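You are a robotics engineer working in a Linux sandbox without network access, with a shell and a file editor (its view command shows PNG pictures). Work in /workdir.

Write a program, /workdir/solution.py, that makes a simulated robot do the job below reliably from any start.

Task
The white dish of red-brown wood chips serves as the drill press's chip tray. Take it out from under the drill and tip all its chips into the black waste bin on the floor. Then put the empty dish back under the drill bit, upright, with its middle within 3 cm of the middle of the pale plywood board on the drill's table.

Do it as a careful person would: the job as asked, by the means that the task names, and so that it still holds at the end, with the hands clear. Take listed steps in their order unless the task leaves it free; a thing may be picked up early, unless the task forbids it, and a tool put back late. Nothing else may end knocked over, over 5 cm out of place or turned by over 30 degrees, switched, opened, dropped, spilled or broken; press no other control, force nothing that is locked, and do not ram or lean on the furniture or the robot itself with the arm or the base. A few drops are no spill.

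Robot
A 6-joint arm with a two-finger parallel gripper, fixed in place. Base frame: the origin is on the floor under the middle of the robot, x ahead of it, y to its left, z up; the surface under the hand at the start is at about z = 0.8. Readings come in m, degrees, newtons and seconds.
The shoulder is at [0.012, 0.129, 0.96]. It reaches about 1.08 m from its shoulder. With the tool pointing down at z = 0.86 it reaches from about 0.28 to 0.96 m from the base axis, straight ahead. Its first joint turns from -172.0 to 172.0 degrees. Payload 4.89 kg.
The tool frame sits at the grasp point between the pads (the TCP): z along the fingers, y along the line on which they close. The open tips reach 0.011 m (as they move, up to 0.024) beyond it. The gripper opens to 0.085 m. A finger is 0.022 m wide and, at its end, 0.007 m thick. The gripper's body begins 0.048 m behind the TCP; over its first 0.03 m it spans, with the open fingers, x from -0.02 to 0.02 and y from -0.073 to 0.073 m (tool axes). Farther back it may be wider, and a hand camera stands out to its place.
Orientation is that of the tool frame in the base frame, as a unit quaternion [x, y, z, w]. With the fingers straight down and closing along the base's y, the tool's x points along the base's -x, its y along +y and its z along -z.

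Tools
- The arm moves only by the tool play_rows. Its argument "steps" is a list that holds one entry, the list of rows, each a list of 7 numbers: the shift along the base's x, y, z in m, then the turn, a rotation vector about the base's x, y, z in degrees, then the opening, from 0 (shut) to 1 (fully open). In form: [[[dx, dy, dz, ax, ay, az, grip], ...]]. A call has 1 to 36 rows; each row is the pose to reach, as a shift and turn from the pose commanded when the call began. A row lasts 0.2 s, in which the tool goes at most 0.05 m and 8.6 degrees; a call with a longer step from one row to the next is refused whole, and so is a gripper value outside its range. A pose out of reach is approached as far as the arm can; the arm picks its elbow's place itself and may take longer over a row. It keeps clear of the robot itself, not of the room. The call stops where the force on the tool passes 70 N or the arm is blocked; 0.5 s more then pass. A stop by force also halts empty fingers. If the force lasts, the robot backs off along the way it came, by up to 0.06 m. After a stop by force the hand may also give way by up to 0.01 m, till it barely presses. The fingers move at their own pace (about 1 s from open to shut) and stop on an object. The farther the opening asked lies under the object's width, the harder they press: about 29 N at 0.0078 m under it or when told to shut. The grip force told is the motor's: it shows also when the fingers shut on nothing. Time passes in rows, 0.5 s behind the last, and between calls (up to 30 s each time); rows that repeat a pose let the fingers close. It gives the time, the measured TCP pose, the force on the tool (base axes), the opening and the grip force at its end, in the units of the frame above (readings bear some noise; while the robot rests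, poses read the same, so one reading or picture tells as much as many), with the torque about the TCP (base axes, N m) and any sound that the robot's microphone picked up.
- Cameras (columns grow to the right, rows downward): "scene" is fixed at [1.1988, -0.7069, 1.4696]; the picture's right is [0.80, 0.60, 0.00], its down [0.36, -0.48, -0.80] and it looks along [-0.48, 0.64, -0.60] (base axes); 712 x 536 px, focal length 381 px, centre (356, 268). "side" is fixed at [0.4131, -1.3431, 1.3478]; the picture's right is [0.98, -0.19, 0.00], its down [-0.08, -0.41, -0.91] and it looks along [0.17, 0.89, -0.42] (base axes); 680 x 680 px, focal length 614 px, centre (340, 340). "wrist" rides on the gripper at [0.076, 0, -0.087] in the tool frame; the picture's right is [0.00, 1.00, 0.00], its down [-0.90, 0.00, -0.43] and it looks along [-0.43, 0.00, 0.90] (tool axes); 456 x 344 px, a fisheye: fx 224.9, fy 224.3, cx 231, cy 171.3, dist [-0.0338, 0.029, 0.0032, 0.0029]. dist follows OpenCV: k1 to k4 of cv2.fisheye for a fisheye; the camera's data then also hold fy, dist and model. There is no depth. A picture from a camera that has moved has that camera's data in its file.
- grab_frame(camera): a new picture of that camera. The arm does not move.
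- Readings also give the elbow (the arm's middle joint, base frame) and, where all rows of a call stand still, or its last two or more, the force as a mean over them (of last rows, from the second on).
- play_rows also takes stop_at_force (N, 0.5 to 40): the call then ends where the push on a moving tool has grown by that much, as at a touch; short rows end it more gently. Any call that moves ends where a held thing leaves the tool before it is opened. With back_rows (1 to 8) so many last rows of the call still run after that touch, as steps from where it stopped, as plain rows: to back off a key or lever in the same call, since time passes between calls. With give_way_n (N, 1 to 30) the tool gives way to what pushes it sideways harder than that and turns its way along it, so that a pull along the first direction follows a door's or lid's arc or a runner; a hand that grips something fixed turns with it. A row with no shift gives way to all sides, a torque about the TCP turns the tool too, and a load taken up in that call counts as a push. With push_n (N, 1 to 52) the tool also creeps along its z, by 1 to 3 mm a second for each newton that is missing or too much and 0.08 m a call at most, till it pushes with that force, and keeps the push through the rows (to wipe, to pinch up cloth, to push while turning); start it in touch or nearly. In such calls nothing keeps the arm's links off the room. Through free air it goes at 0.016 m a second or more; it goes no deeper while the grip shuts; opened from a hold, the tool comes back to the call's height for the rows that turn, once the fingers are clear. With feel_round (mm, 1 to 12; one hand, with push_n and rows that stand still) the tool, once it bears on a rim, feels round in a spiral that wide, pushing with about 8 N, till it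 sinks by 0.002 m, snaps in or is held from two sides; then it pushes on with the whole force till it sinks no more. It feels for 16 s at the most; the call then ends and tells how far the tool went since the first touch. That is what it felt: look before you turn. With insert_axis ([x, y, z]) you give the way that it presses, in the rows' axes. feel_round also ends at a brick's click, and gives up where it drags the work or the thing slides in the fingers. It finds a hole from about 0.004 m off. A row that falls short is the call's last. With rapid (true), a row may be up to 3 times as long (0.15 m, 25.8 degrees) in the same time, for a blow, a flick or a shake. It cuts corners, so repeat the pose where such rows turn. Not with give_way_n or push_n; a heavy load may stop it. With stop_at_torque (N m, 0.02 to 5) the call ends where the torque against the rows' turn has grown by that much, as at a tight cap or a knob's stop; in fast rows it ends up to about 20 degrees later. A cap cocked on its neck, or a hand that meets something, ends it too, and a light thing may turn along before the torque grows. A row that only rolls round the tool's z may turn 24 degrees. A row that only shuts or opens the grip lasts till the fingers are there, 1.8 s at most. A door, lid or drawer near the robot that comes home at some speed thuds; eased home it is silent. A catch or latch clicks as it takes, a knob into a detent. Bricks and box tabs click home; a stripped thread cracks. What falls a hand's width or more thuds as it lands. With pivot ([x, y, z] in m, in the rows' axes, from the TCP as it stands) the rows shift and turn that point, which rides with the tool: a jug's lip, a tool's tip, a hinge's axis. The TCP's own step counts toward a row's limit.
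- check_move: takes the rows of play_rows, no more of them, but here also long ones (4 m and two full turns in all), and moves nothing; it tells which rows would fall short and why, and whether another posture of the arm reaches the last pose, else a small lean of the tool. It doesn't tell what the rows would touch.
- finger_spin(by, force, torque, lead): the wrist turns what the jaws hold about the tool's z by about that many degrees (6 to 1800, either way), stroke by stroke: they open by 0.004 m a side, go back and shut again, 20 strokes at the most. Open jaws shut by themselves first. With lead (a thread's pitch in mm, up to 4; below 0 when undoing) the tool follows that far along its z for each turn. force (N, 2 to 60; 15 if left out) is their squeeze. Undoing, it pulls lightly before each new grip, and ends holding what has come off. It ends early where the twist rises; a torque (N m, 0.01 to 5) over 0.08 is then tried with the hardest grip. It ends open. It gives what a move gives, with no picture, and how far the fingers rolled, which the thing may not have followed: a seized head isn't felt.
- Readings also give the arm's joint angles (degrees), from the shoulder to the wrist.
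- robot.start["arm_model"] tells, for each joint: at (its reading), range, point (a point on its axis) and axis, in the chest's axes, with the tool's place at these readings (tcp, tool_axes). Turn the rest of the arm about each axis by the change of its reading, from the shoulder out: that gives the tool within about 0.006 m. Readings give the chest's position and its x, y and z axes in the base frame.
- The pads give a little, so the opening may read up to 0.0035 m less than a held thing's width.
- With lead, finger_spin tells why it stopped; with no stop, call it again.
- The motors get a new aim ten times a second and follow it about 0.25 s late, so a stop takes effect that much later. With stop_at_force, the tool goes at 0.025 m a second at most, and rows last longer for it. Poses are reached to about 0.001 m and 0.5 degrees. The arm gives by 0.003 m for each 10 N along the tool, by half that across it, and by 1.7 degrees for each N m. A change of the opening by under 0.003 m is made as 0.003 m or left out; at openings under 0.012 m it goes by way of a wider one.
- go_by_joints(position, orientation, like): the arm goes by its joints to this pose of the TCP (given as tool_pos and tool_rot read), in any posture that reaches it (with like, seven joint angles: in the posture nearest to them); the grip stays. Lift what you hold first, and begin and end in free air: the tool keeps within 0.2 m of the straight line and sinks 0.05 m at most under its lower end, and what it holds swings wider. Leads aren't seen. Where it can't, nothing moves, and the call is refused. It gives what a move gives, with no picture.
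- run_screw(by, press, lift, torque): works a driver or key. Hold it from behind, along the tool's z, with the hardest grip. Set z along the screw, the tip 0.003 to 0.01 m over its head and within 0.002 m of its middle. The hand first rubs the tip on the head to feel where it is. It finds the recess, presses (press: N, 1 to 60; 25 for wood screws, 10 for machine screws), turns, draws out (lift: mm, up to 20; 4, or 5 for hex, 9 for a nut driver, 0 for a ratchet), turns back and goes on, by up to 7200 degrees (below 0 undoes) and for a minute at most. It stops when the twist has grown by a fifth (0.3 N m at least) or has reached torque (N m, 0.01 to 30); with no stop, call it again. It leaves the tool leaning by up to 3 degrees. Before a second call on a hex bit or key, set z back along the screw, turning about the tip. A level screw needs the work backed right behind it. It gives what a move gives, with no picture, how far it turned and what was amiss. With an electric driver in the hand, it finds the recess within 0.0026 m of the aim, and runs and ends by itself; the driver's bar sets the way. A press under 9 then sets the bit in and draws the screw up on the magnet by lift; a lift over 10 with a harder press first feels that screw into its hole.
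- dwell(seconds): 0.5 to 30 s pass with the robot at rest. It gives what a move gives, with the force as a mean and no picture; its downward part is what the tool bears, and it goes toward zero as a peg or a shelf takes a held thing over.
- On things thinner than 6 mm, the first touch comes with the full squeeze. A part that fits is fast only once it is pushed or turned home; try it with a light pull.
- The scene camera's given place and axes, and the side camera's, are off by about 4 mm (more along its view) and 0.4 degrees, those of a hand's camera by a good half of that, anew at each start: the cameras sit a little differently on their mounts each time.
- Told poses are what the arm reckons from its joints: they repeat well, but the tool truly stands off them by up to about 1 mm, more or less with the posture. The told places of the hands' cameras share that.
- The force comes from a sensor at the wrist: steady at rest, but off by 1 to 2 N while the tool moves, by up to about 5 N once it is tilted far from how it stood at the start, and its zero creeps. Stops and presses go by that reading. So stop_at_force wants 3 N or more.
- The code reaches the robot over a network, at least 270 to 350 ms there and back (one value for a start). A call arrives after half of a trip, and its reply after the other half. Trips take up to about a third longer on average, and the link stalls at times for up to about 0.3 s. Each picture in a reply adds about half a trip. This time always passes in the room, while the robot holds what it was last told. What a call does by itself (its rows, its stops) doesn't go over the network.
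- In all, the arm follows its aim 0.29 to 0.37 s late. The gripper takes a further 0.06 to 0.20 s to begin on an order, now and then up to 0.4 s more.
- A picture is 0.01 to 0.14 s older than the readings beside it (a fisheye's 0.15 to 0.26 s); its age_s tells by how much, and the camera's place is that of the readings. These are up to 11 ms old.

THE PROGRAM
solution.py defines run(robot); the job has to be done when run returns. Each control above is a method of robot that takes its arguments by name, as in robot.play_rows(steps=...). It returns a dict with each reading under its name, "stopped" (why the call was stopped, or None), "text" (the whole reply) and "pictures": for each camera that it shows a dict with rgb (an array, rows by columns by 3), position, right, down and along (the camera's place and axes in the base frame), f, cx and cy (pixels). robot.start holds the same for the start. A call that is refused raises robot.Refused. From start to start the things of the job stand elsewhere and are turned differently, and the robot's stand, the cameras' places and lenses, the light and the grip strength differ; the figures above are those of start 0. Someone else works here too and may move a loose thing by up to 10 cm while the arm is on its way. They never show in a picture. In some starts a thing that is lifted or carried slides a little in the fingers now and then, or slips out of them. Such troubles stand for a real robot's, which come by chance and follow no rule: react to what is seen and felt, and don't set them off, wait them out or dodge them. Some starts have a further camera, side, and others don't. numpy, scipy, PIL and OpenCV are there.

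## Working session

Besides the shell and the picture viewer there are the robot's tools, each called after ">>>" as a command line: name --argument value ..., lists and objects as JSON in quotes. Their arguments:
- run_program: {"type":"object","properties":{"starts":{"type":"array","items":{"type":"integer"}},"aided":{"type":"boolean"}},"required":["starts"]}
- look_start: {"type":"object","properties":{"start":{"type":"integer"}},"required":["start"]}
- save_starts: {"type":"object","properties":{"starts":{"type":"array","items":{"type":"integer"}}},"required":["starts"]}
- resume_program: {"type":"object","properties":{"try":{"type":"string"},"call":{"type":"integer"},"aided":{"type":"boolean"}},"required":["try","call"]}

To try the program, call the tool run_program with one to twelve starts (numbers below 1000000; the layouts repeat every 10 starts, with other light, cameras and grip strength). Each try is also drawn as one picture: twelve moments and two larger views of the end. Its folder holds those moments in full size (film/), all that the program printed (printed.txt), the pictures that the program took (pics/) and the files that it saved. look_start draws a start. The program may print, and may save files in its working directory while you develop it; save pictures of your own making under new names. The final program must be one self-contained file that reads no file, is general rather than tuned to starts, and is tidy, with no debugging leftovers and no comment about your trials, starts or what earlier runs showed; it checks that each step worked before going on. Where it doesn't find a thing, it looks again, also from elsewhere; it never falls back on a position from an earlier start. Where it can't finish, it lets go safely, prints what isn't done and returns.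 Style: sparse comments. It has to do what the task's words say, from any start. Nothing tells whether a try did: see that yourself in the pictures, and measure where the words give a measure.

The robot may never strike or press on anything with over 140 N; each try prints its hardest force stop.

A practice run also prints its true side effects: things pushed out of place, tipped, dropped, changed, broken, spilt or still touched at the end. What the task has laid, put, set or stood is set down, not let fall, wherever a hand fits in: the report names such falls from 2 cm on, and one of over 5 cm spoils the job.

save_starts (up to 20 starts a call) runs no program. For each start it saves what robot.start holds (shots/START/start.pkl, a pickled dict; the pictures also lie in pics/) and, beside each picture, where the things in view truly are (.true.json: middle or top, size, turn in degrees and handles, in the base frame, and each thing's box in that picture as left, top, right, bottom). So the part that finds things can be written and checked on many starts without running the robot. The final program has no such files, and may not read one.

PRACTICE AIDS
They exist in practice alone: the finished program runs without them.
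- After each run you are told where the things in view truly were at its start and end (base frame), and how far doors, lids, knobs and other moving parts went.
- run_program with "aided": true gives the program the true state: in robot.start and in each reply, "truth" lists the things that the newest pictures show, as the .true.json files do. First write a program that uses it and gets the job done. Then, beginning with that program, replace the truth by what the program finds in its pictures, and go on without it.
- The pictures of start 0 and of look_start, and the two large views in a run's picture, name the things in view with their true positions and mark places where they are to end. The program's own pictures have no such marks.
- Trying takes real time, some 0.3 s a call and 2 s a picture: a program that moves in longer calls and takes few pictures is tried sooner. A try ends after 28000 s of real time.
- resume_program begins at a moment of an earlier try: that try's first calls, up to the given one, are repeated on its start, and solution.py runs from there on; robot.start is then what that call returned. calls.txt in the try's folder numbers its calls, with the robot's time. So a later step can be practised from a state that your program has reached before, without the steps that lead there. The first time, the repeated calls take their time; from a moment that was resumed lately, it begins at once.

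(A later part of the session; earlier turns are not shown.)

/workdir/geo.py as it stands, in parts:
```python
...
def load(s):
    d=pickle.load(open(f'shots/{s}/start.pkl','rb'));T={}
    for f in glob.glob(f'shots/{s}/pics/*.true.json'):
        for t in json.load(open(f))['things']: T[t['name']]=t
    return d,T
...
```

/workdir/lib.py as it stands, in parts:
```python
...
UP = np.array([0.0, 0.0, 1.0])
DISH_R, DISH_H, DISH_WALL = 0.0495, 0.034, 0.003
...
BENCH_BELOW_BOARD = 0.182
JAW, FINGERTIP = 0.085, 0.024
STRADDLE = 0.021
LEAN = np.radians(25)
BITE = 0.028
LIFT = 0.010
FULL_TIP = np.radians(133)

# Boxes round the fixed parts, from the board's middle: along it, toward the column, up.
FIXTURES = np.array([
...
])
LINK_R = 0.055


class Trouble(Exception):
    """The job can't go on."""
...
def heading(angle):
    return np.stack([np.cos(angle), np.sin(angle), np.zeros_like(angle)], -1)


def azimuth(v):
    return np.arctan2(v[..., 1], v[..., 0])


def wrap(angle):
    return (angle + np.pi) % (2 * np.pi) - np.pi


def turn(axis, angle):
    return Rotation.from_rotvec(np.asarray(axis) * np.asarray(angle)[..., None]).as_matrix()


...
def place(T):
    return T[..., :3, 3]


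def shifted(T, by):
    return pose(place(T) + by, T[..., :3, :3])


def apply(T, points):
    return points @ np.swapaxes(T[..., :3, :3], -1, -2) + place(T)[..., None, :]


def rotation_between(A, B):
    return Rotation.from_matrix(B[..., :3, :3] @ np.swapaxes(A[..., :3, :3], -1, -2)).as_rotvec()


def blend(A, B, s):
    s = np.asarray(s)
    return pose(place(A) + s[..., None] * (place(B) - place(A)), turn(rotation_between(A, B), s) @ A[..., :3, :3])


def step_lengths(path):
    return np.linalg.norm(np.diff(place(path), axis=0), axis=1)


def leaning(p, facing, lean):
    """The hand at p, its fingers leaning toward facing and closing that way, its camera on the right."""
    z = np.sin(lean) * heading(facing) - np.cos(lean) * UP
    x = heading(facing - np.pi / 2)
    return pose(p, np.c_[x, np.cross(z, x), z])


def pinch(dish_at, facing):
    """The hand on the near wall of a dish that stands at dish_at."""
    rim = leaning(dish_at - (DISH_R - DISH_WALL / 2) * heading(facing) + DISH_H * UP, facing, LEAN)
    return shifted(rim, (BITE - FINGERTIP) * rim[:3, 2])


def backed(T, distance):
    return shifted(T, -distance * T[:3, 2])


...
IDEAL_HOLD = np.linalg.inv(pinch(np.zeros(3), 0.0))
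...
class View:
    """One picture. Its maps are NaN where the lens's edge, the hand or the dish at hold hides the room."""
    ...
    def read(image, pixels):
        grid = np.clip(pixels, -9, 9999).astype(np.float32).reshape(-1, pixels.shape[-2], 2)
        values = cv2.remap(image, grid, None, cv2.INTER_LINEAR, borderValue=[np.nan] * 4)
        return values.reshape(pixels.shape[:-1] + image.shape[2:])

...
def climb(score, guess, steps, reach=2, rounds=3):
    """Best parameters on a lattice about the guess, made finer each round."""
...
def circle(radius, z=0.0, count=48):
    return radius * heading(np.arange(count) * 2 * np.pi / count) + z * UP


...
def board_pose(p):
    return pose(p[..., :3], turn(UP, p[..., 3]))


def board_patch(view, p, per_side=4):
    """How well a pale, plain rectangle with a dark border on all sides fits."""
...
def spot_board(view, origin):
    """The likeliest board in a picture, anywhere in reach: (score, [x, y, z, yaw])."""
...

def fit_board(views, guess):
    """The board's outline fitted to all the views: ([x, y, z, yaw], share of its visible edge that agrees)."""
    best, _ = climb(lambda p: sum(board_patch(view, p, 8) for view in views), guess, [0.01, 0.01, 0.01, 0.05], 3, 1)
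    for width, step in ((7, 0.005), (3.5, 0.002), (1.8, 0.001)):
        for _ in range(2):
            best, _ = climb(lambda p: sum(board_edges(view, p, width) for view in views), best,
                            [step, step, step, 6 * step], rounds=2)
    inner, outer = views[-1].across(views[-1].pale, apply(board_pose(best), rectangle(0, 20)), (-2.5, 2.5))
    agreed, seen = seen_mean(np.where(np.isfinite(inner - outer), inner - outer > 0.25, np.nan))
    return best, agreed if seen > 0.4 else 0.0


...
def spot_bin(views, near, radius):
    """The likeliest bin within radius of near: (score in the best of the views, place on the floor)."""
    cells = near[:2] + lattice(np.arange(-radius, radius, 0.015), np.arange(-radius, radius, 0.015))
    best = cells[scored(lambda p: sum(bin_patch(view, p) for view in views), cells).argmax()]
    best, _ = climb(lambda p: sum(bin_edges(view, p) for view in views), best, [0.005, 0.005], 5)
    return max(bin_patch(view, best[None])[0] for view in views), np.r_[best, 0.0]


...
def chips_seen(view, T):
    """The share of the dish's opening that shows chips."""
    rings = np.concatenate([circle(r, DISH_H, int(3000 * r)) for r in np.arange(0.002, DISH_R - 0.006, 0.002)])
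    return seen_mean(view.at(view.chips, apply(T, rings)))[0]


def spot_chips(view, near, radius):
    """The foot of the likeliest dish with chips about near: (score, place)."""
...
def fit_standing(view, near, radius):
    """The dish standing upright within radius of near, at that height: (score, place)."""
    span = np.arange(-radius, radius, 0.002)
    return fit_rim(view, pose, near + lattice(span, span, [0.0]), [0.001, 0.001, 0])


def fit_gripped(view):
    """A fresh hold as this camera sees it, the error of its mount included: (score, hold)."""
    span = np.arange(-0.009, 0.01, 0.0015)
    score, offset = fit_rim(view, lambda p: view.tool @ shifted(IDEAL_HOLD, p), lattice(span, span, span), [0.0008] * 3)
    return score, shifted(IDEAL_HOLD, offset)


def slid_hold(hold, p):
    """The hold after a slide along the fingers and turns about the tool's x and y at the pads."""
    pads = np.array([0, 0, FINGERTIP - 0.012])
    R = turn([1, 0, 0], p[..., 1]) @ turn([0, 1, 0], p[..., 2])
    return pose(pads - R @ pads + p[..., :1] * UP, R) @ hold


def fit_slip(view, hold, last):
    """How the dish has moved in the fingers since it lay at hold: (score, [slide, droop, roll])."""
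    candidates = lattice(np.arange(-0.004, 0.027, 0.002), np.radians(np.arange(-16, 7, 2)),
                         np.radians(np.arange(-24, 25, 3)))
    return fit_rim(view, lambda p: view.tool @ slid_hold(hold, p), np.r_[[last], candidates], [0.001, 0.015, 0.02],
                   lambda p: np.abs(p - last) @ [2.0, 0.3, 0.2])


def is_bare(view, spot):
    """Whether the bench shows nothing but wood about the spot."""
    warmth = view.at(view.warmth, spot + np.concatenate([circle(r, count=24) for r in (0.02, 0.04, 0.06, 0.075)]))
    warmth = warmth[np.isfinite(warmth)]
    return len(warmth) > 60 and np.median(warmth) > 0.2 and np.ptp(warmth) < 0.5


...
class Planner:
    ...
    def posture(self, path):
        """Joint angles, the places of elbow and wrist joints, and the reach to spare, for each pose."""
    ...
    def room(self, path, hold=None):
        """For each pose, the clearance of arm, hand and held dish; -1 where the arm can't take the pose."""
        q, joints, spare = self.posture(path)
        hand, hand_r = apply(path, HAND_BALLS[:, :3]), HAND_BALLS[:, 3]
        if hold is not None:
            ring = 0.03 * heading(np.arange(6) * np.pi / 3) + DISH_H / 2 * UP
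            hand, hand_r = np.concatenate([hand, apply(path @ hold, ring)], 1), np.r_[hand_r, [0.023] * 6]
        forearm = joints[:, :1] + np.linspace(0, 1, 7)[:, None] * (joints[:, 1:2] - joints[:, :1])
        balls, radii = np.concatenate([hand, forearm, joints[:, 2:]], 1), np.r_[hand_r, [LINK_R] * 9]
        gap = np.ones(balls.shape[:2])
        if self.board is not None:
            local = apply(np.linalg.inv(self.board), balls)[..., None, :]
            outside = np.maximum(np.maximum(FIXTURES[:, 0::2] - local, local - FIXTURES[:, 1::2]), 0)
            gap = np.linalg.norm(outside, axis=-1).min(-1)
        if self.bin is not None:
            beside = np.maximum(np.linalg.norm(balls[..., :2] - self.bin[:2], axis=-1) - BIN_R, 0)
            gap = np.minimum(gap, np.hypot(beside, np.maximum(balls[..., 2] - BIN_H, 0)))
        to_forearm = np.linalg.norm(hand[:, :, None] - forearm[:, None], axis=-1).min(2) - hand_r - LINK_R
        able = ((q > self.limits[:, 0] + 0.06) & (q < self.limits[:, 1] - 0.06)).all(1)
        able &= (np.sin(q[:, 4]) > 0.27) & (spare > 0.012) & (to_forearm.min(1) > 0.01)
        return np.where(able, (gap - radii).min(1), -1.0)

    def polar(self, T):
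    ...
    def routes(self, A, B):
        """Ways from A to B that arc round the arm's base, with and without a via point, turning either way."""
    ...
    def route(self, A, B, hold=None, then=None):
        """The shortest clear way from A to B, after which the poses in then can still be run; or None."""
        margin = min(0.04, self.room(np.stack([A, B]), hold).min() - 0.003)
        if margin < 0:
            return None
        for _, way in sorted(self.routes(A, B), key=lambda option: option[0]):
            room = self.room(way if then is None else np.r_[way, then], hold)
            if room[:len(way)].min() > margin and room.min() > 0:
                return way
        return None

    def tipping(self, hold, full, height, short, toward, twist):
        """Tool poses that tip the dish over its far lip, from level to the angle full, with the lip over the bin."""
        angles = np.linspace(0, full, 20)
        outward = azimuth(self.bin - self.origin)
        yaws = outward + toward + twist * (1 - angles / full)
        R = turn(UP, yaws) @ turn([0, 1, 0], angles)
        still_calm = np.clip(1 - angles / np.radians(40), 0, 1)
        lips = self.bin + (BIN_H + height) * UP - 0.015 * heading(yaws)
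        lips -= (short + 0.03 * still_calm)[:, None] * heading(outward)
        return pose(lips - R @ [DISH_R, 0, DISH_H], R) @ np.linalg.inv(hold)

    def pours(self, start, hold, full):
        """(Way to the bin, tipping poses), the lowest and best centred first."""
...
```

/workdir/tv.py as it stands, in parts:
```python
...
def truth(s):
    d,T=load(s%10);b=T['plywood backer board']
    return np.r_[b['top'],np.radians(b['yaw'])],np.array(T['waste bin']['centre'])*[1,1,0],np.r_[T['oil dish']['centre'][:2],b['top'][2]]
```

View /workdir/pics/z.png

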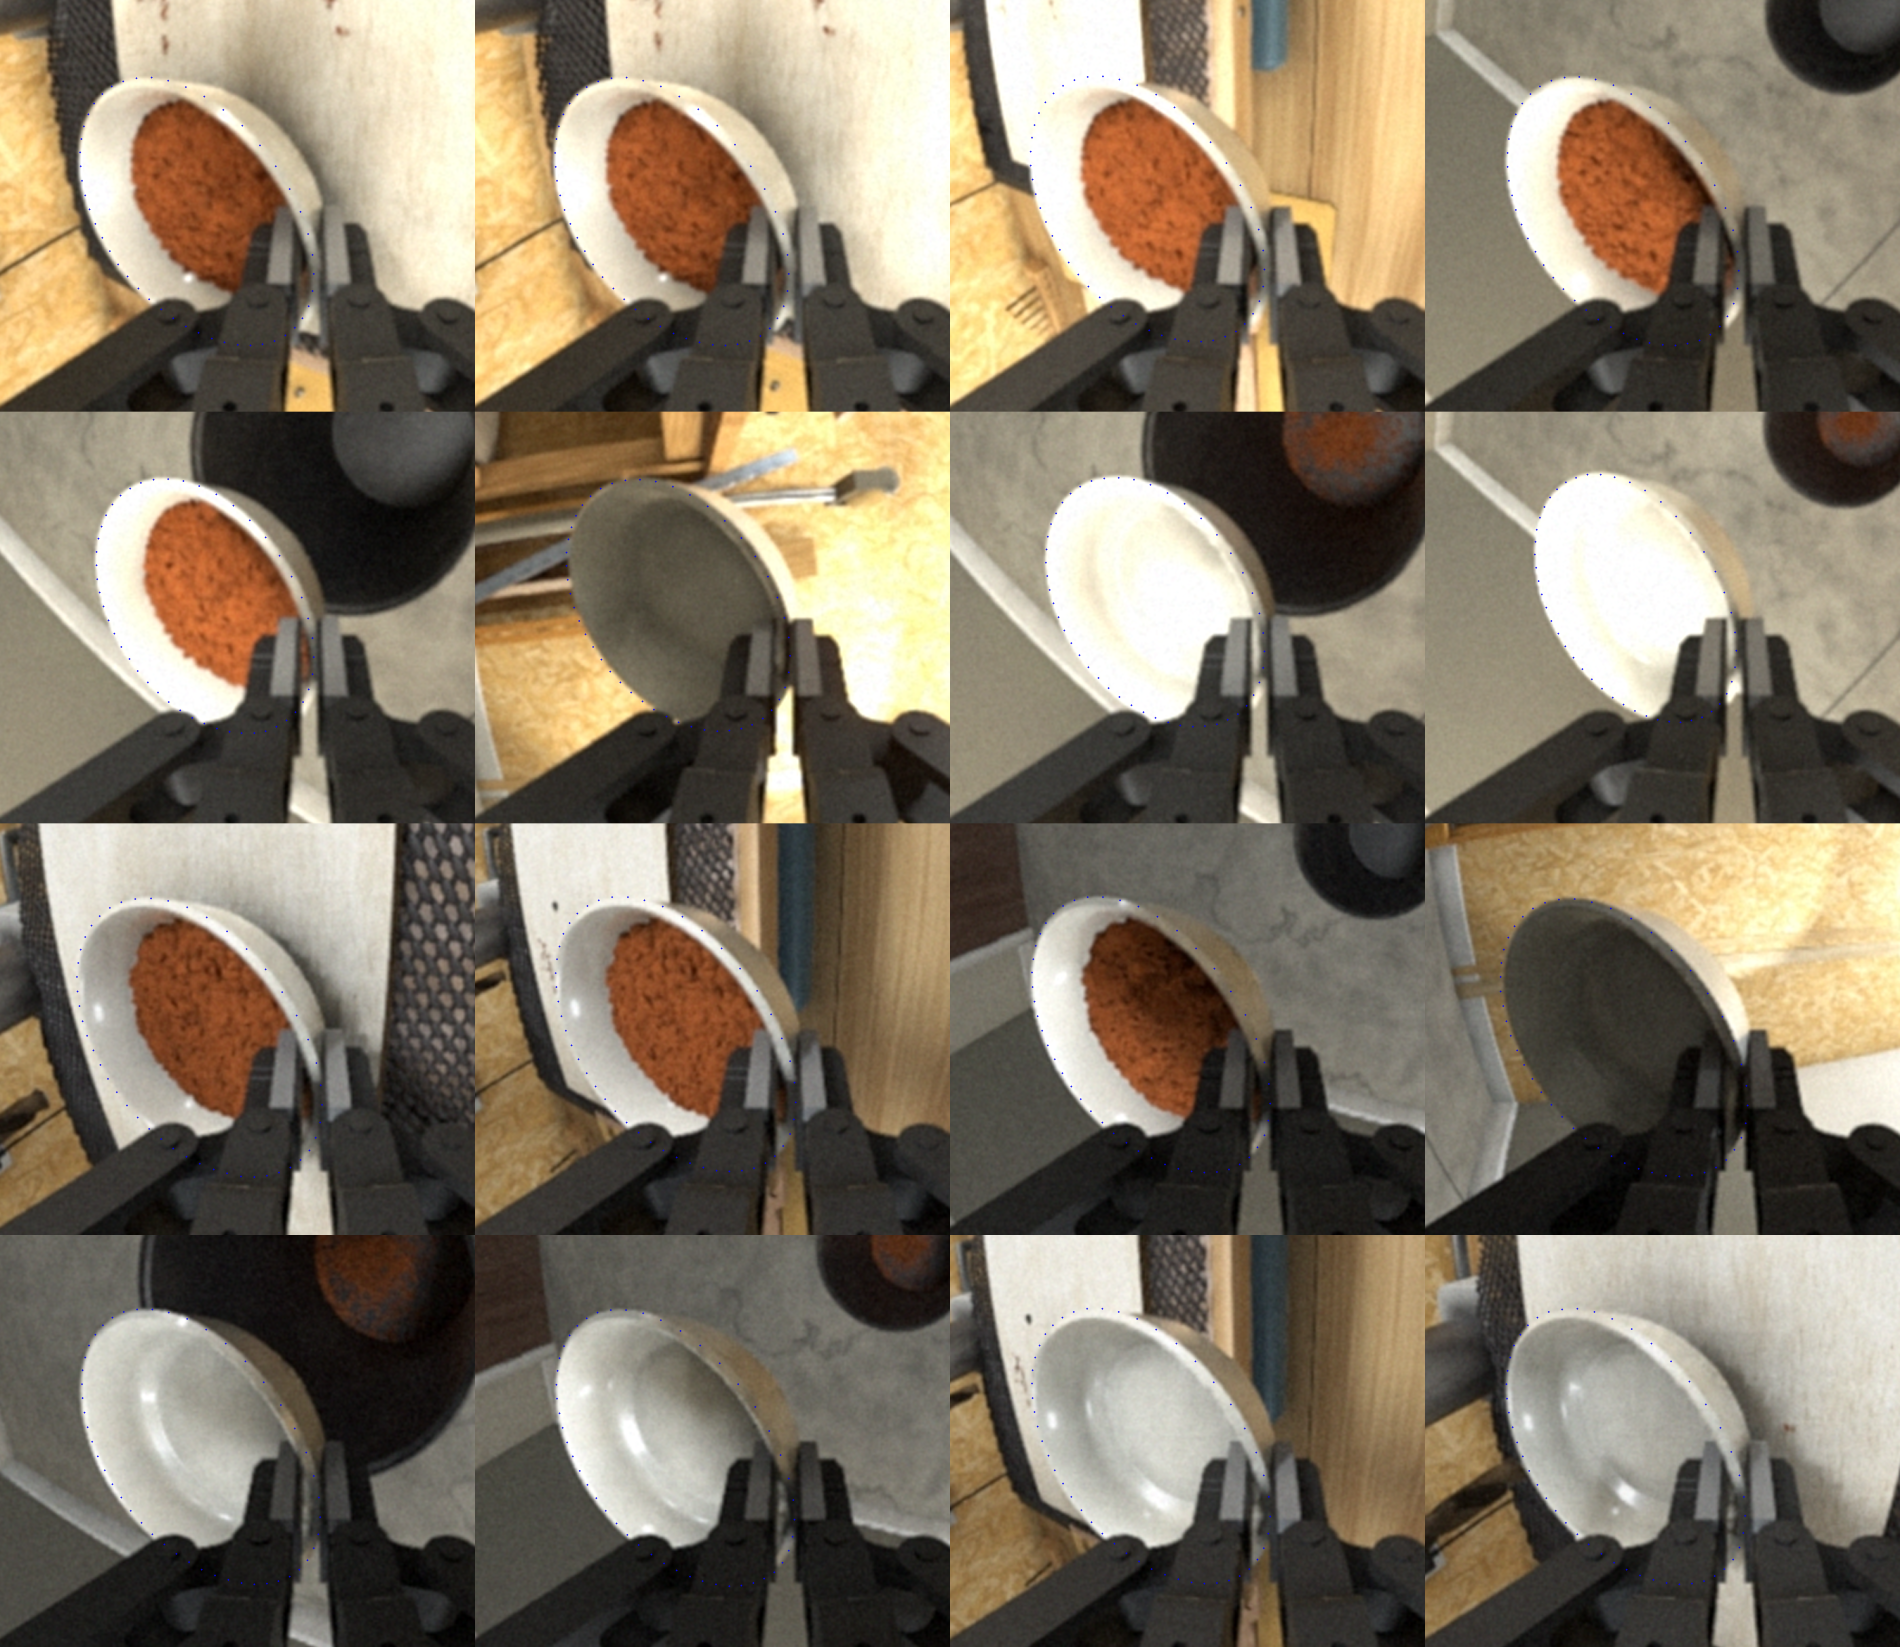

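```bash
cd /workdir && python3 - <<'EOF'
a=open('src/a_base.py').read()
a=a.replace("LINK_R = 0.055\n","LINK_R = 0.055\nMAST, MAST_TO_ELBOW = np.array([-0.09, -0.17]), 0.115\n")
a=a.replace("BITE = 0.028\n","BITE = 0.028\nSTANDOFF = 0.045\n")
a=a.replace('''def step_lengths(path):''','''def distance(a, b):
    return np.linalg.norm(a - b, axis=-1)


def step_lengths(path):''').replace("return np.linalg.norm(np.diff(place(path), axis=0), axis=1)","return distance(place(path[1:]), place(path[:-1]))")
open('src/a_base.py','w').write(a)
c=open('src/c_plan.py').read()
c=c.replace('''        return np.where(able, (gap - radii).min(1), -1.0)
''','''        to_mast = 3 * (distance(joints[:, 0, :2], MAST) - MAST_TO_ELBOW)
        return np.where(able, np.minimum((gap - radii).min(1), to_mast), -1.0)
''')
old=c[c.index("        margin = min(0.04, self.room(np.stack([A, B])"):c.index("    def tipping")]
c=c.replace(old,'''        at_start, at_end = self.room(A[None], hold)[0], self.room(B[None], hold)[0]
        if at_end < -0.015:
            return None
        for _, way in sorted(self.routes(A, B), key=lambda option: option[0]):
            needed = np.minimum(max(at_start, -0.03) + 0.15 * distance(place(way), place(A)),
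                                at_end + 0.15 * distance(place(way), place(B))).clip(max=0.045) - 0.005
            room = self.room(way if then is None else np.r_[way, then], hold)
            if (room[:len(way)] > needed)[1:].all() and (room[len(way):] > 0).all():
                return way
        return None

    def grip(self, dish, facing):
        """The pinch on the standing dish, turned off the given facing as far as the room calls for."""
        def merit(offset):
            T = pinch(dish, facing + offset)
            return min(self.room(np.stack([T, backed(T, STANDOFF)])).min(), 0.015) - 0.006 * abs(offset)

        return pinch(dish, facing + max(np.radians(np.arange(-60, 61, 10)), key=merit))

''')
open('src/c_plan.py','w').write(c)
EOF
cat > src/d_arm.py <<'EOF'


# ---------------------------------------------------------------- moving

def legs(path, speed, spin, seconds):
    """The rows along a path, split into calls of about so many seconds that each start and end gently."""
    turns = np.degrees(np.linalg.norm(rotation_between(path[:-1], path[1:]), axis=1))
    clock = np.r_[0, np.cumsum(np.maximum(step_lengths(path) / speed, turns / spin) + 1e-6)]
    calls = int(np.ceil(clock[-1] / seconds))
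    cruise = int(np.ceil(clock[-1] / calls / 0.2))
    ramp = min(4, (cruise + 1) // 2)
    rows = np.arange(1, cruise + ramp + 1)
    pace = np.minimum(np.minimum(rows, rows[::-1]), ramp + 1)
    for call in range(calls):
        at = np.interp((call + np.cumsum(pace) / pace.sum()) * clock[-1] / calls, clock, np.arange(len(path)))
        index = np.minimum(at.astype(int), len(path) - 2)
        yield blend(path[index], path[index + 1], at - index)


class Arm:
    def __init__(self, robot):
        self.robot, self.last = robot, robot.start
        self.opening = STRADDLE

    @property
    def pose(self):
        return pose(self.last["tool_pos"], Rotation.from_quat(self.last["tool_rot"]).as_matrix())

    @property
    def pinching(self):
        return 0.0025 < self.last["width"] < 0.011

    def play(self, poses, **options):
        here = self.pose
        rows = np.c_[place(poses) - place(here), np.degrees(rotation_between(here, poses)),
                     np.full(len(poses), self.opening / JAW)]
        self.last = self.robot.play_rows(steps=[rows.round(5).tolist()], **options)

    def set_opening(self, opening):
        self.opening = opening
        self.play(self.pose[None])

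    def step(self, rows, **options):
        """Runs one call; tells whether the tool got to its end."""
        self.play(rows, **options)
        if self.opening == 0 and not self.pinching:
            raise Lost
        missed = distance(place(self.pose), place(rows[-1])) > 0.01
        missed |= np.linalg.norm(rotation_between(self.pose, rows[-1])) > np.radians(5)
        return not (self.last["stopped"] or missed)

    def strides(self, path, speed=0.15, spin=30.0, seconds=5.0):
        """Follows the path, and yields after each call."""
        for rows in legs(np.array([self.pose, *path]), speed, spin, seconds):
            if not self.step(rows):
                raise Trouble("the arm was stopped on its way")
            yield

    def follow(self, path, **pace):
        for _ in self.strides(path, **pace):
            pass

    def feel(self, path, speed, force=4.0):
        """Creeps along the path; tells whether something was touched."""
        return not all(self.step(rows, stop_at_force=force) for rows in legs(np.array([self.pose, *path]), speed, 10, 6))

    def picture(self, camera):
        return self.robot.grab_frame(camera=camera)["pictures"][camera]

    def look(self):
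        return View(self.picture("wrist"), self.pose)
EOF
cat > src/e_job.py <<'EOF'


# ---------------------------------------------------------------- the job

class Job:
    def __init__(self, robot):
        self.robot, self.arm, self.plan = robot, Arm(robot), Planner(robot.start)
        self.board = None
        self.bench_spot = None
        self.dish = self.facing = None
        self.hold = self.seen_hold = self.slip = None
        self.emptied = self.returned = False

    def by_board(self, along, inward, up):
        return apply(self.plan.board, np.array([[along, inward, up]]))[0]

    @property
    def inward(self):
        return azimuth(self.plan.board[:3, 1])

    def way_to(self, *goals):
        """The way to the first of the goals that can be reached."""
        for goal in goals:
            way = self.plan.route(self.arm.pose, goal, self.hold)
            if way is not None:
                return way
        return None

    def travel(self, *goals, speed=0.2):
        way = self.way_to(*goals)
        if way is not None:
            self.arm.follow(way, speed=speed)
        return way is not None

    # ------------------------------------------------------------ finding

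    def lookouts(self, along, back, up):
        return [leaning(self.by_board(along - 0.025, closer - back, up), self.inward, np.radians(lean))
                for closer in (0, 0.03) for lean in (20, 10, 0)]

    def scan_poses(self):
        return [leaning(self.plan.origin + 0.47 * heading(angle) + 0.27 * UP, angle, np.radians(8))
                for angle in np.radians([45, 85, 5, -35, -75])]

    def find_board(self):
        """Measures the board from two places; gives the nearer view."""
        _, hint = spot_board(View(self.robot.start["pictures"]["scene"]), self.plan.origin)
        stations = [[T] for T in self.scan_poses()]
        if hint is not None:
            self.plan.board = board_pose(hint)
            stations.insert(0, self.lookouts(0, 0.27, 0.25))
        for goals in stations:
            arrived = self.travel(*goals)
            self.plan.board = None
            if not arrived:
                continue
            far = self.arm.look()
            score, guess = spot_board(far, self.plan.origin)
            if score < 0.2:
                continue
            guess, agreement = fit_board([far], guess)
            self.plan.board = board_pose(guess)
            if agreement < 0.6 or not self.travel(*self.lookouts(0, 0.2, 0.17)):
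                self.plan.board = None
                continue
            near = self.arm.look()
            self.board, agreement = fit_board([far, near], guess)
            if agreement > 0.6:
                self.plan.board = board_pose(self.board)
                spots = [self.by_board(along, -0.32, -BENCH_BELOW_BOARD) for along in (0.15, 0.1, 0.05, 0)]
                self.bench_spot = next((spot for spot in spots if is_bare(far, spot)), None)
                return near
        raise Trouble("the board wasn't found")

    def fixed_views(self):
        return [View(self.arm.picture(name)) for name in self.robot.start["pictures"] if name != "wrist"]

    def find_bin(self):
        score, at = spot_bin(self.fixed_views(), self.plan.origin, 1.2)
        stations = self.scan_poses()[::-1] if self.hold is None else []
        while score < 0.25 and stations:
            if self.travel(stations.pop(0)):
                score, at = spot_bin([self.arm.look()], self.plan.origin, 1.2)
        if score < 0.25:
            raise Trouble("the bin wasn't found")
        self.plan.bin = at

    def sight_dish(self, view, near, radius):
        """Looks for the standing dish about near, and notes its place if it is there."""
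        if not self.emptied:
            score, near = spot_chips(view, near, radius)
            if score < 0.25:
                return False
            radius = 0.02
        score, at = fit_standing(view, near, radius)
        if score < DISH_SEEN:
            return False
        self.dish = at
        return True

    def find_dish(self):
        for along in (0, -0.09, 0.09):
            if self.travel(*self.lookouts(along, 0.2, 0.17)):
                if self.sight_dish(self.arm.look(), self.by_board(along, 0, 0), 0.18):
                    self.facing = self.inward
                    return
        raise Trouble("the dish wasn't found")

    # ------------------------------------------------------------ gripping

    def take(self):
        for _ in range(12):
            grip = self.plan.grip(self.dish, self.facing)
            ready = backed(grip, STANDOFF)
            off = distance(place(self.arm.pose), place(ready))
            if off < 0.005:
                if self.close_on(grip):
                    return
            else:
                perch = shifted(ready, 0.03 * UP - 0.05 * heading(azimuth(grip[:3, 2])))
                if not self.travel(ready if off < 0.085 else perch, speed=0.12):
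                    raise Trouble("the hand can't get to the dish")
            view = self.arm.look()
            if not (self.sight_dish(view, self.dish, 0.02) or self.sight_dish(view, self.dish, 0.13)):
                self.find_dish()
        raise Trouble("the dish couldn't be gripped")

    def close_on(self, grip):
        """Straddles the wall until a fingertip feels the ground, and shuts; backs off again if that fails."""
        ready = backed(grip, STANDOFF)
        touched = self.arm.feel([ready, backed(grip, 0.008)], 0.025) or self.arm.feel([backed(grip, -0.006)], 0.007)
        if distance(place(self.arm.pose), place(grip)) < 0.008:
            self.arm.follow([backed(self.arm.pose, 0.0015) if touched else grip], speed=0.02)
            self.arm.set_opening(0)
            if self.arm.pinching:
                score, self.seen_hold = fit_gripped(self.arm.look())
                if score > DISH_SEEN:
                    self.hold, self.slip = IDEAL_HOLD, np.zeros(3)
                    return True
            self.arm.set_opening(STRADDLE)
        self.arm.follow([ready], speed=0.04)
        return False

    def check_hold(self, limit):
        """Measures how the dish lies in the fingers; gives the view past it."""
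        view = self.arm.look()
        score, slip = fit_slip(view, self.seen_hold, self.slip)
        if score > DISH_SEEN:
            self.slip, self.hold = slip, slid_hold(IDEAL_HOLD, slip)
        if self.slack() > limit:
            raise Slid
        return View(view.camera, view.tool, slid_hold(self.seen_hold, self.slip))

    def slack(self):
        """How far the dish has moved in the fingers."""
        points = circle(0.02, DISH_H / 2, 4)
        return distance(apply(self.hold, points), apply(IDEAL_HOLD, points)).max()

    def held_at(self, spot, facing):
        return pose(spot, turn(UP, facing)) @ np.linalg.inv(self.hold)

    def over_table(self):
        return (place(self.arm.pose @ self.hold) - place(self.plan.board)) @ heading(self.inward) > -0.12

    def lift_out(self):
        """Lifts the dish; from the drill's table it is first drawn out low, under the bit."""
        start = self.arm.pose
        self.arm.follow([shifted(start, LIFT * UP)], speed=0.03)
        if self.over_table():
            depth = (self.dish - place(self.plan.board)) @ heading(self.inward)
            back = heading(self.inward)
            self.arm.follow([shifted(start, LIFT * UP - max(depth + 0.05, 0) * back)], speed=0.06)
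            self.check_hold(0.008)
            self.arm.follow([shifted(self.arm.pose, 0.04 * UP - 0.07 * back)], speed=0.08)
        else:
            self.arm.follow([shifted(start, 0.05 * UP)], speed=0.08)
        self.check_hold(0.008)

    def set_down(self, spot, facing):
        """Lowers the dish from just over the spot until it stands, lets go and draws the fingers out."""
        if not self.arm.feel([self.held_at(spot - 0.018 * UP, facing)], 0.008):
            raise Trouble("nothing was felt under the dish")
        self.release(spot[2])

    def release(self, height):
        standing = self.arm.pose @ self.hold
        self.dish, self.facing = np.r_[place(standing)[:2], height], azimuth(standing[:3, 0])
        self.hold = None
        self.arm.set_opening(STRADDLE)
        self.arm.follow([backed(self.arm.pose, STANDOFF - self.slip[0])], speed=0.04)

    def rest(self):
        """Stands the dish on the nearest free place."""
        here = self.arm.pose @ self.hold
        along = (place(here) - place(self.plan.board)) @ self.plan.board[:3, 0]
        options = [(self.by_board(np.clip(along, -0.1, 0.1), -0.035, 0), self.inward + offset)
                   for offset in np.radians([0, 30, -30])]
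        if self.bench_spot is not None:
            options += [(self.bench_spot, azimuth(here[:3, 0]) + offset) for offset in np.radians(np.arange(0, 360, 20))]

        def effort(option):
            return distance(option[0], place(here)) + 0.05 * abs(wrap(option[1] - azimuth(here[:3, 0])))

        for spot, facing in sorted(options, key=effort):
            fresh = self.plan.room(np.stack([backed(pinch(spot, facing), d) for d in (0, STANDOFF)])).min() > 0.012
            way = self.way_to(self.held_at(spot + 0.02 * UP, facing)) if fresh else None
            if way is not None:
                for _ in self.arm.strides(way, seconds=3):
                    self.check_hold(np.inf)
                self.set_down(spot, facing)
                return
        raise Trouble("no place to stand the dish could be reached")

    def recover(self):
        """After the dish has slipped out: looks for it on the surface below."""
        below = place(self.arm.pose @ self.hold)
        self.facing = azimuth(self.arm.pose[:3, 2])
        on_table = self.over_table()
        self.hold = None
        self.arm.set_opening(STRADDLE)
        self.arm.follow([backed(self.arm.pose, 0.035)], speed=0.04)
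        below[2] = place(self.plan.board)[2] - (0 if on_table else BENCH_BELOW_BOARD)
        if not self.sight_dish(self.arm.look(), below, 0.13):
            self.find_dish()

    # ------------------------------------------------------------ emptying

    def slack_allowed(self, goal):
        """A dish that slides is gripped afresh, unless the goal is nearer than the place to stand it."""
        here = place(self.arm.pose @ self.hold)
        rest = place(self.plan.board) if self.bench_spot is None else self.bench_spot
        return 0.005 if distance(here, rest) < distance(here, goal) else np.inf

    def sight_bin(self, view):
        if distance(view.position[:2], self.plan.bin[:2]) > 0.35:
            return False
        score, at = spot_bin([view], self.plan.bin, 0.16)
        if score > BIN_SEEN:
            self.plan.bin = at
        return score > BIN_SEEN

    def go_to_bin(self, angle):
        """Carries the dish over the bin, as the hand camera sees it; gives the poses that tip it there."""
        for _ in range(6):
            aim = self.plan.bin
            way, tip = next(self.plan.pours(self.arm.pose, self.hold, angle), (None, None))
            if way is None:
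                raise Trouble("the bin is out of reach")
            hold = self.hold
            for _ in self.arm.strides(way, seconds=1.6):
                seen = self.sight_bin(self.check_hold(self.slack_allowed(place(tip[0] @ hold))))
                if distance(self.plan.bin, aim) > 0.015:
                    break
            else:
                if seen:
                    return tip
                self.find_bin()
        raise Trouble("the bin wasn't seen under the dish")

    def empty(self):
        for angle in (FULL_TIP, FULL_TIP + 0.15, FULL_TIP + 0.3):
            tip = self.go_to_bin(angle)
            self.arm.follow(tip[:10], speed=0.1, spin=25)
            self.arm.follow(tip[10:], speed=0.1, spin=15)
            self.robot.dwell(seconds=1.5)
            self.arm.follow(tip[::-1], speed=0.12)
            view = self.check_hold(np.inf)
            if chips_seen(View(view.camera, view.tool), view.tool @ slid_hold(self.seen_hold, self.slip)) < 0.002:
                self.emptied = True
                return
        raise Trouble("chips stay in the dish")

    # ------------------------------------------------------------ putting back

    def remeasure_board(self, view):
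        board, agreement = fit_board([view], self.board, level=True)
        if agreement > 0.6:
            self.board = board

    def put_back(self):
        facing = self.inward
        way = self.way_to(self.held_at(self.by_board(0, -0.15, 0.05), facing))
        if way is None:
            raise Trouble("no way back to the drill")
        for _ in self.arm.strides(way, seconds=1.6):
            view = self.check_hold(self.slack_allowed(place(self.plan.board)))
        self.remeasure_board(view)
        middle = self.board[:3]
        self.arm.follow([self.held_at(middle + LIFT * UP - 0.05 * heading(facing), facing)], speed=0.08)
        self.check_hold(0.014)
        level = self.held_at(middle + LIFT * UP - 0.05 * heading(facing), facing)
        if self.arm.feel([level, shifted(level, 0.05 * heading(facing))], 0.025, force=6.0):
            self.arm.follow([level], speed=0.04)
            raise Slid
        self.set_down(middle, facing)

    def inspect(self):
        """Whether the dish stands on the middle of the board; leaves the hand well clear."""
        expected = self.dish
        seen = self.sight_dish(self.arm.look(), expected, 0.02)
        if not self.travel(*self.lookouts(0, 0.2, 0.17)):
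            raise Trouble("the hand can't leave the drill")
        view = self.arm.look()
        self.remeasure_board(view)
        if not (self.sight_dish(view, self.dish, 0.02) or self.sight_dish(view, self.dish, 0.15) or seen):
            self.find_dish()
        return distance(self.dish[:2], self.board[:2]) < 0.017

    def work(self):
        self.arm.set_opening(STRADDLE)
        view = self.find_board()
        self.find_bin()
        self.facing = self.inward
        if not self.sight_dish(view, place(self.plan.board), 0.2):
            self.find_dish()
        for _ in range(16):
            try:
                if self.hold is not None:
                    self.rest()
                self.take()
                self.lift_out()
                if not self.emptied:
                    self.empty()
                self.put_back()
                if self.inspect():
                    self.returned = True
                    return
            except Slid:
                pass
            except Lost:
                self.recover()
        raise Trouble("the dish won't stay in the fingers")

    def give_up(self):
        if self.hold is not None:
            self.rest()
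        self.travel(*self.lookouts(0, 0.27, 0.25))


def run(robot):
    job = Job(robot)
    try:
        job.work()
    except (Trouble, robot.Refused) as trouble:
        left = "the dish isn't back on the middle of the board" if job.emptied else "the chips aren't in the bin"
        print(f"Not done: {left}, as {trouble}.")
        try:
            if job.plan.board is not None:
                job.give_up()
        except (Trouble, Lost, robot.Refused):
            print("The dish couldn't be stood down safely.")
EOF
python3 - <<'EOF'
a=open('/workdir/src/a_base.py').read()
a=a.replace("FULL_TIP = np.radians(133)\n","FULL_TIP = np.radians(133)\nDISH_SEEN, BIN_SEEN = 0.18, 0.2\n")
open('/workdir/src/a_base.py','w').write(a)
b=open('/workdir/src/b_vision.py').read()
b=b.replace('''def fit_board(views, guess):
    """The board's outline fitted to all the views: ([x, y, z, yaw], share of its visible edge that agrees)."""
    best, _ = climb(lambda p: sum(board_patch(view, p, 8) for view in views), guess, [0.01, 0.01, 0.01, 0.05], 3, 1)
''','''def fit_board(views, guess, level=False):
    """The board's outline fitted to all the views: ([x, y, z, yaw], share of its visible edge that agrees)."""
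    unit = np.array([1, 1, 0 if level else 1, 5])
    best, _ = climb(lambda p: sum(board_patch(view, p, 8) for view in views), guess, 0.01 * unit, 3, 1)
''').replace('''best,
                            [step, step, step, 6 * step], rounds=2)''','''best, step * unit, rounds=2)''')
open('/workdir/src/b_vision.py','w').write(b)
EOF
cat > dev/log.py <<'EOF'


import pickle as _pk, time as _time, functools as _ft
np.set_printoptions(linewidth=220, suppress=True, precision=4)
_REC = []
_S = {}
def _truth(name):
    return _S.get(name)
class _Robot:
    def __init__(self, robot):
        self._r = robot; self.start = robot.start; self.Refused = robot.Refused; self.n = 0; self._note(robot.start); self.t = 0
    def _note(self, r):
        for t in r.get("truth", []) or []:
            _S[t["name"]] = t
        _S["fresh"] = [t["name"] for t in r.get("truth", []) or []]
    def __getattr__(self, name):
        def call(**kw):
            r = getattr(self._r, name)(**kw); self.n += 1; self._note(r); self.t = r.get("time_s", self.t)
            if name == "grab_frame":
                _REC.append(dict(n=self.n, camera=kw["camera"], tag=_S.get("tag"), tool=_S["job"].arm.pose, truth={k: _S[k] for k in _S["fresh"]}, emptied=_S["job"].emptied, hold=_S["job"].hold))
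            elif name == "play_rows":
                odd = [l[:150] for l in r["text"].split("\n") if any(w in l for w in ("reach", "heard", "sound"))]
                if r["stopped"] or odd:
                    print("   [%d]" % self.n, (r["stopped"] or "")[:90], r["contact_force"], r["width"], odd)
            return r
        return call
def _dish():
    d = _truth("oil dish")
    if d is None: return ""
    T = _S["job"].arm.pose
    return "true rel %s tilt %s foot %s%s" % (((np.array(d["centre"]) - T[:3, 3]) @ T[:3, :3] * 1000).round(1), d["tilt"], d["foot_top_z"][0], "" if "oil dish" in _S["fresh"] else " (stale)")
def _wrap_method(name):
    f = getattr(Job, name)
    def g(self, *a, **k):
        print("%s [%d] t=%.0f" % (name, self.robot.n, self.robot.t), np.round(place(self.arm.pose), 3)); old = _S.get("tag"); _S["tag"] = name
        try:
            return f(self, *a, **k)
        except Exception as e:
            if not getattr(e, "told", 0): print("   !!", name, type(e).__name__, e); e.told = 1
            raise
        finally:
            _S["tag"] = old
    setattr(Job, name, g)
for _n in "find_board find_bin find_dish take close_on lift_out set_down rest recover go_to_bin empty put_back inspect give_up".split():
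    _wrap_method(_n)
def _wrap_fn(name, text):
    f = globals()[name]
    def g(*a, **k):
        r = f(*a, **k); print("   [%d] %s" % (_S["job"].robot.n, name), text(r, a)); return r
    globals()[name] = g
def _err(p, name, key):
    t = _truth(name)
    return "" if t is None or p is None else "err %s" % ((p[:3] - np.array(t[key])) * 1000).round(1)[:3 if key == "top" else 2]
_wrap_fn("spot_board", lambda r, a: "%.2f %s %s" % (r[0], r[1], _err(r[1], "plywood backer board", "top")))
_wrap_fn("fit_board", lambda r, a: "%.2f %s %s" % (r[1], r[0], _err(r[0], "plywood backer board", "top")))
_wrap_fn("spot_bin", lambda r, a: "%.2f %s %s" % (r[0], r[1], _err(r[1], "waste bin", "centre")))
_wrap_fn("spot_chips", lambda r, a: "%.2f %s %s" % (r[0], r[1], _err(r[1], "oil dish", "centre")))
_wrap_fn("fit_standing", lambda r, a: "%.2f %s %s" % (r[0], r[1], _err(r[1], "oil dish", "centre")))
_wrap_fn("fit_gripped", lambda r, a: "%.2f off %s w %s f %s %s" % (r[0], ((place(r[1]) - place(IDEAL_HOLD)) * 1000).round(1), _S["job"].arm.last["width"], _S["job"].arm.last["grasp_force"], _dish()))
_wrap_fn("fit_slip", lambda r, a: "%.2f slide %.1f %s est rel %s w %s %s at %s" % (r[0], r[1][0] * 1000, np.degrees(r[1][1:]).round(1), (apply(slid_hold(IDEAL_HOLD, r[1]), np.array([[0, 0, DISH_H / 2]]))[0] * 1000).round(1), _S["job"].arm.last["width"], _dish(), place(_S["job"].arm.pose).round(2)))
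_wrap_fn("chips_seen", lambda r, a: "%.4f" % r)
_wrap_fn("is_bare", lambda r, a: r)
_tipping, _pours = Planner.tipping, Planner.pours
def _t(self, hold, full, *o):
    _S["option"] = o; return _tipping(self, hold, full, *o)
def _p(self, *a):
    for way, tip in _pours(self, *a):
        o = _S["option"]; print("   pour", np.round(o[:2], 3), np.degrees(o[2:]).round(), "way %.2f" % step_lengths(way).sum()); yield way, tip
Planner.tipping, Planner.pours = _t, _p
_init = Job.__init__
def _i(self, robot):
    _init(self, robot); _S["job"] = self
Job.__init__ = _i
_run = run
def run(robot):
    _S.clear(); _REC.clear()
    r = _Robot(robot)
    try:
        _run(r)
    finally:
        print("END t=%.0f calls %d" % (r.t, r.n), "returned", _S["job"].returned)
        _pk.dump(_REC, open("rec.pkl", "wb"))
EOF
cat > build.sh <<'EOF'
#!/bin/bash
cd /workdir; cat src/*.py > lib.py
if [ "$1" = final ]; then cp lib.py solution.py; else cat lib.py dev/log.py > solution.py; fi
python3 -c "import solution"
EOF
chmod +x build.sh; ./build.sh; cat > t7.py <<'EOF'
from tv import *
import time
class R: pass
for s in range(10):
    d,T=load(s);r=R();r.start=d;j=Job(r);k=j.plan;tb,tn,td=truth(s);k.board=board_pose(tb);k.bin=tn
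    A=j.arm.pose;out=[s,(k.posture(A[None])[1][0,0]-d['elbow']).round(3),k.room(A[None]).round(3),apply(np.linalg.inv(k.board),td[None])[0,:2].round(3)]
    for goals in (j.lookouts(0,.27,.25),j.lookouts(0,.2,.17)):
        for i,g in enumerate(goals):
            w=k.route(A,g)
            if w is not None: out+=[i,round(step_lengths(w).sum(),2)];A=g;break
        else: out+=['none']
    out.append([int(k.route(j.arm.pose,g) is not None) for g in j.scan_poses()])
    g=k.grip(td,j.inward);out.append(np.degrees(azimuth(g[:3,2])-j.inward).round())
    j.hold=IDEAL_HOLD;P=j.held_at(j.by_board(0,-.15,.05),j.inward)
    t=time.time();w,tip=next(k.pours(P,IDEAL_HOLD,FULL_TIP));out+=['pour',round(step_lengths(w).sum(),2),place(tip[0]@IDEAL_HOLD)[2].round(2),round(time.time()-t,1)]
    b=k.route(tip[0],P,IDEAL_HOLD);out+=['back',b is not None and round(step_lengths(b).sum(),2)]
    spot=j.by_board(.15,-.32,-.182);ok=[]
    for f in range(0,360,20):
        F=np.radians(f)+j.inward
        fresh=k.room(np.stack([backed(pinch(spot,F),x) for x in (0,STANDOFF)])).min()>0.012
        w1=k.route(tip[0],j.held_at(spot+.02*UP,F),IDEAL_HOLD) if fresh else None
        if w1 is not None: ok.append((f,round(step_lengths(w1).sum(),2)))
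    print(*out,np.degrees(wrap(azimuth((tip[0]@IDEAL_HOLD)[:3,0])-j.inward)).round());print('    ',[(a,float(b)) for a,b in ok])
EOF
python3 t7.py
```

```text
0 [-0.     0.     0.001] [0.051] [-0.119  0.041] 0 0.14 0 0.11 [1, 1, 1, 1, 1] 0.0 pour 0.7 0.66 0.3 back 0.7 -132.0
     [(0, 0.47), (40, 0.45), (60, 0.44), (80, 0.43), (100, 0.43), (120, 0.44), (140, 0.45), (160, 0.46), (180, 0.47), (200, 0.48), (220, 0.49), (240, 0.5), (260, 0.51), (280, 0.5), (300, 0.5), (320, 0.49), (340, 0.48)]
1 [ 0.001 -0.     0.   ] [0.019] [-0.029 -0.028] 0 0.15 0 0.11 [1, 1, 1, 1, 1] 0.0 pour 1.0 0.54 0.1 back 1.0 179.0
     [(0, 0.76), (40, 0.73), (60, 0.73), (80, 0.72), (100, 0.72), (120, 0.73), (140, 0.74), (160, 0.75), (180, 0.77), (200, 0.78), (220, 0.8), (240, 0.81), (260, 0.8), (280, 0.8), (300, 0.8), (320, 0.79), (340, 0.78)]
2 [-0.  0.  0.] [0.199] [ 0.076 -0.017] 0 0.17 0 0.11 [1, 1, 1, 1, 1] 0.0 pour 0.74 0.66 0.5 back 0.74 -129.0
     [(0, 0.45), (20, 0.44), (80, 0.47), (100, 0.48), (120, 0.49), (140, 0.5), (160, 0.51), (180, 0.53), (200, 0.54), (220, 0.55), (240, 0.56), (260, 0.56), (280, 0.56), (300, 0.55), (320, 0.48), (340, 0.47)]
3 [-0.  0.  0.] [0.347] [-0.073  0.009] 0 0.48 0 0.11 [1, 1, 1, 1, 1] 0.0 pour 1.02 0.54 0.1 back 1.02 38.0
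     [(0, 0.76), (20, 0.75), (60, 0.74), (80, 0.74), (100, 0.75), (120, 0.76), (140, 0.78), (160, 0.79), (180, 0.81), (200, 0.82), (220, 0.82), (240, 0.82), (260, 0.82), (280, 0.81), (300, 0.79), (320, 0.78), (340, 0.77)]
4 [-0.001  0.     0.   ] [0.205] [ 0.022 -0.029] 0 0.25 0 0.11 [1, 1, 1, 1, 1] 0.0 pour 1.12 0.5 0.1 back 1.12 -150.0
     [(0, 0.81), (40, 0.64), (60, 0.64), (80, 0.64), (100, 0.65), (120, 0.65), (140, 0.67), (160, 0.68), (180, 0.69), (200, 0.7), (220, 0.78), (240, 0.78), (260, 0.78), (280, 0.81), (300, 0.8), (320, 0.84), (340, 0.83)]
5 [-0. -0.  0.] [0.182] [-0.096  0.031] 0 0.08 0 0.11 [1, 1, 1, 1, 1] 0.0 pour 0.78 0.62 0.2 back 0.78 -154.0
     [(0, 0.51), (20, 0.5), (60, 0.48), (80, 0.48), (100, 0.48), (120, 0.48), (140, 0.49), (160, 0.5), (180, 0.52), (200, 0.56), (220, 0.57), (240, 0.58), (260, 0.58), (280, 0.57), (300, 0.56), (320, 0.53), (340, 0.52)]
6 [-0.     0.    -0.001] [0.486] [0.061 0.006] 0 0.46 0 0.11 [1, 1, 1, 1, 1] 0.0 pour 0.94 0.5 0.0 back 0.94 175.0
     [(0, 0.67), (20, 0.69), (40, 0.65), (60, 0.65), (80, 0.65), (100, 0.66), (120, 0.66), (140, 0.68), (160, 0.69), (180, 0.7), (200, 0.71), (220, 0.72), (240, 0.72), (260, 0.72), (280, 0.71), (300, 0.71), (320, 0.69), (340, 0.68)]
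7 [ 0. -0.  0.] [0.181] [-0.089  0.038] 0 0.31 0 0.11 [1, 1, 1, 1, 1] -10.0 pour 0.74 0.62 0.3 back 0.74 133.0
     [(0, 0.53), (40, 0.51), (60, 0.5), (80, 0.5), (100, 0.5), (120, 0.51), (140, 0.52), (160, 0.53), (180, 0.54), (200, 0.56), (220, 0.56), (240, 0.55), (260, 0.55), (280, 0.54), (300, 0.54), (320, 0.52), (340, 0.54)]
8 [ 0. -0. -0.] [0.171] [-0.005 -0.002] 0 0.07 0 0.11 [1, 1, 1, 1, 1] 0.0 pour 1.14 0.54 0.1 back 1.14 56.0
     [(0, 0.89), (20, 0.88), (40, 0.86), (80, 0.85), (100, 0.85), (120, 0.86), (140, 0.87), (160, 0.88), (180, 0.89), (200, 0.92), (220, 0.93), (240, 0.94), (260, 0.94), (280, 0.94), (300, 0.93), (320, 0.92), (340, 0.9)]
9 [ 0.  0. -0.] [0.365] [-0.018 -0.005] 0 0.5 0 0.11 [1, 1, 1, 1, 1] 0.0 pour 0.84 0.66 0.5 back 0.84 -145.0
     [(0, 0.6), (20, 0.59), (40, 0.58), (60, 0.57), (80, 0.57), (100, 0.58), (120, 0.59), (140, 0.6), (160, 0.62), (180, 0.63), (200, 0.64), (220, 0.65), (240, 0.66), (260, 0.65), (280, 0.65), (300, 0.64), (320, 0.63), (340, 0.61)]
```

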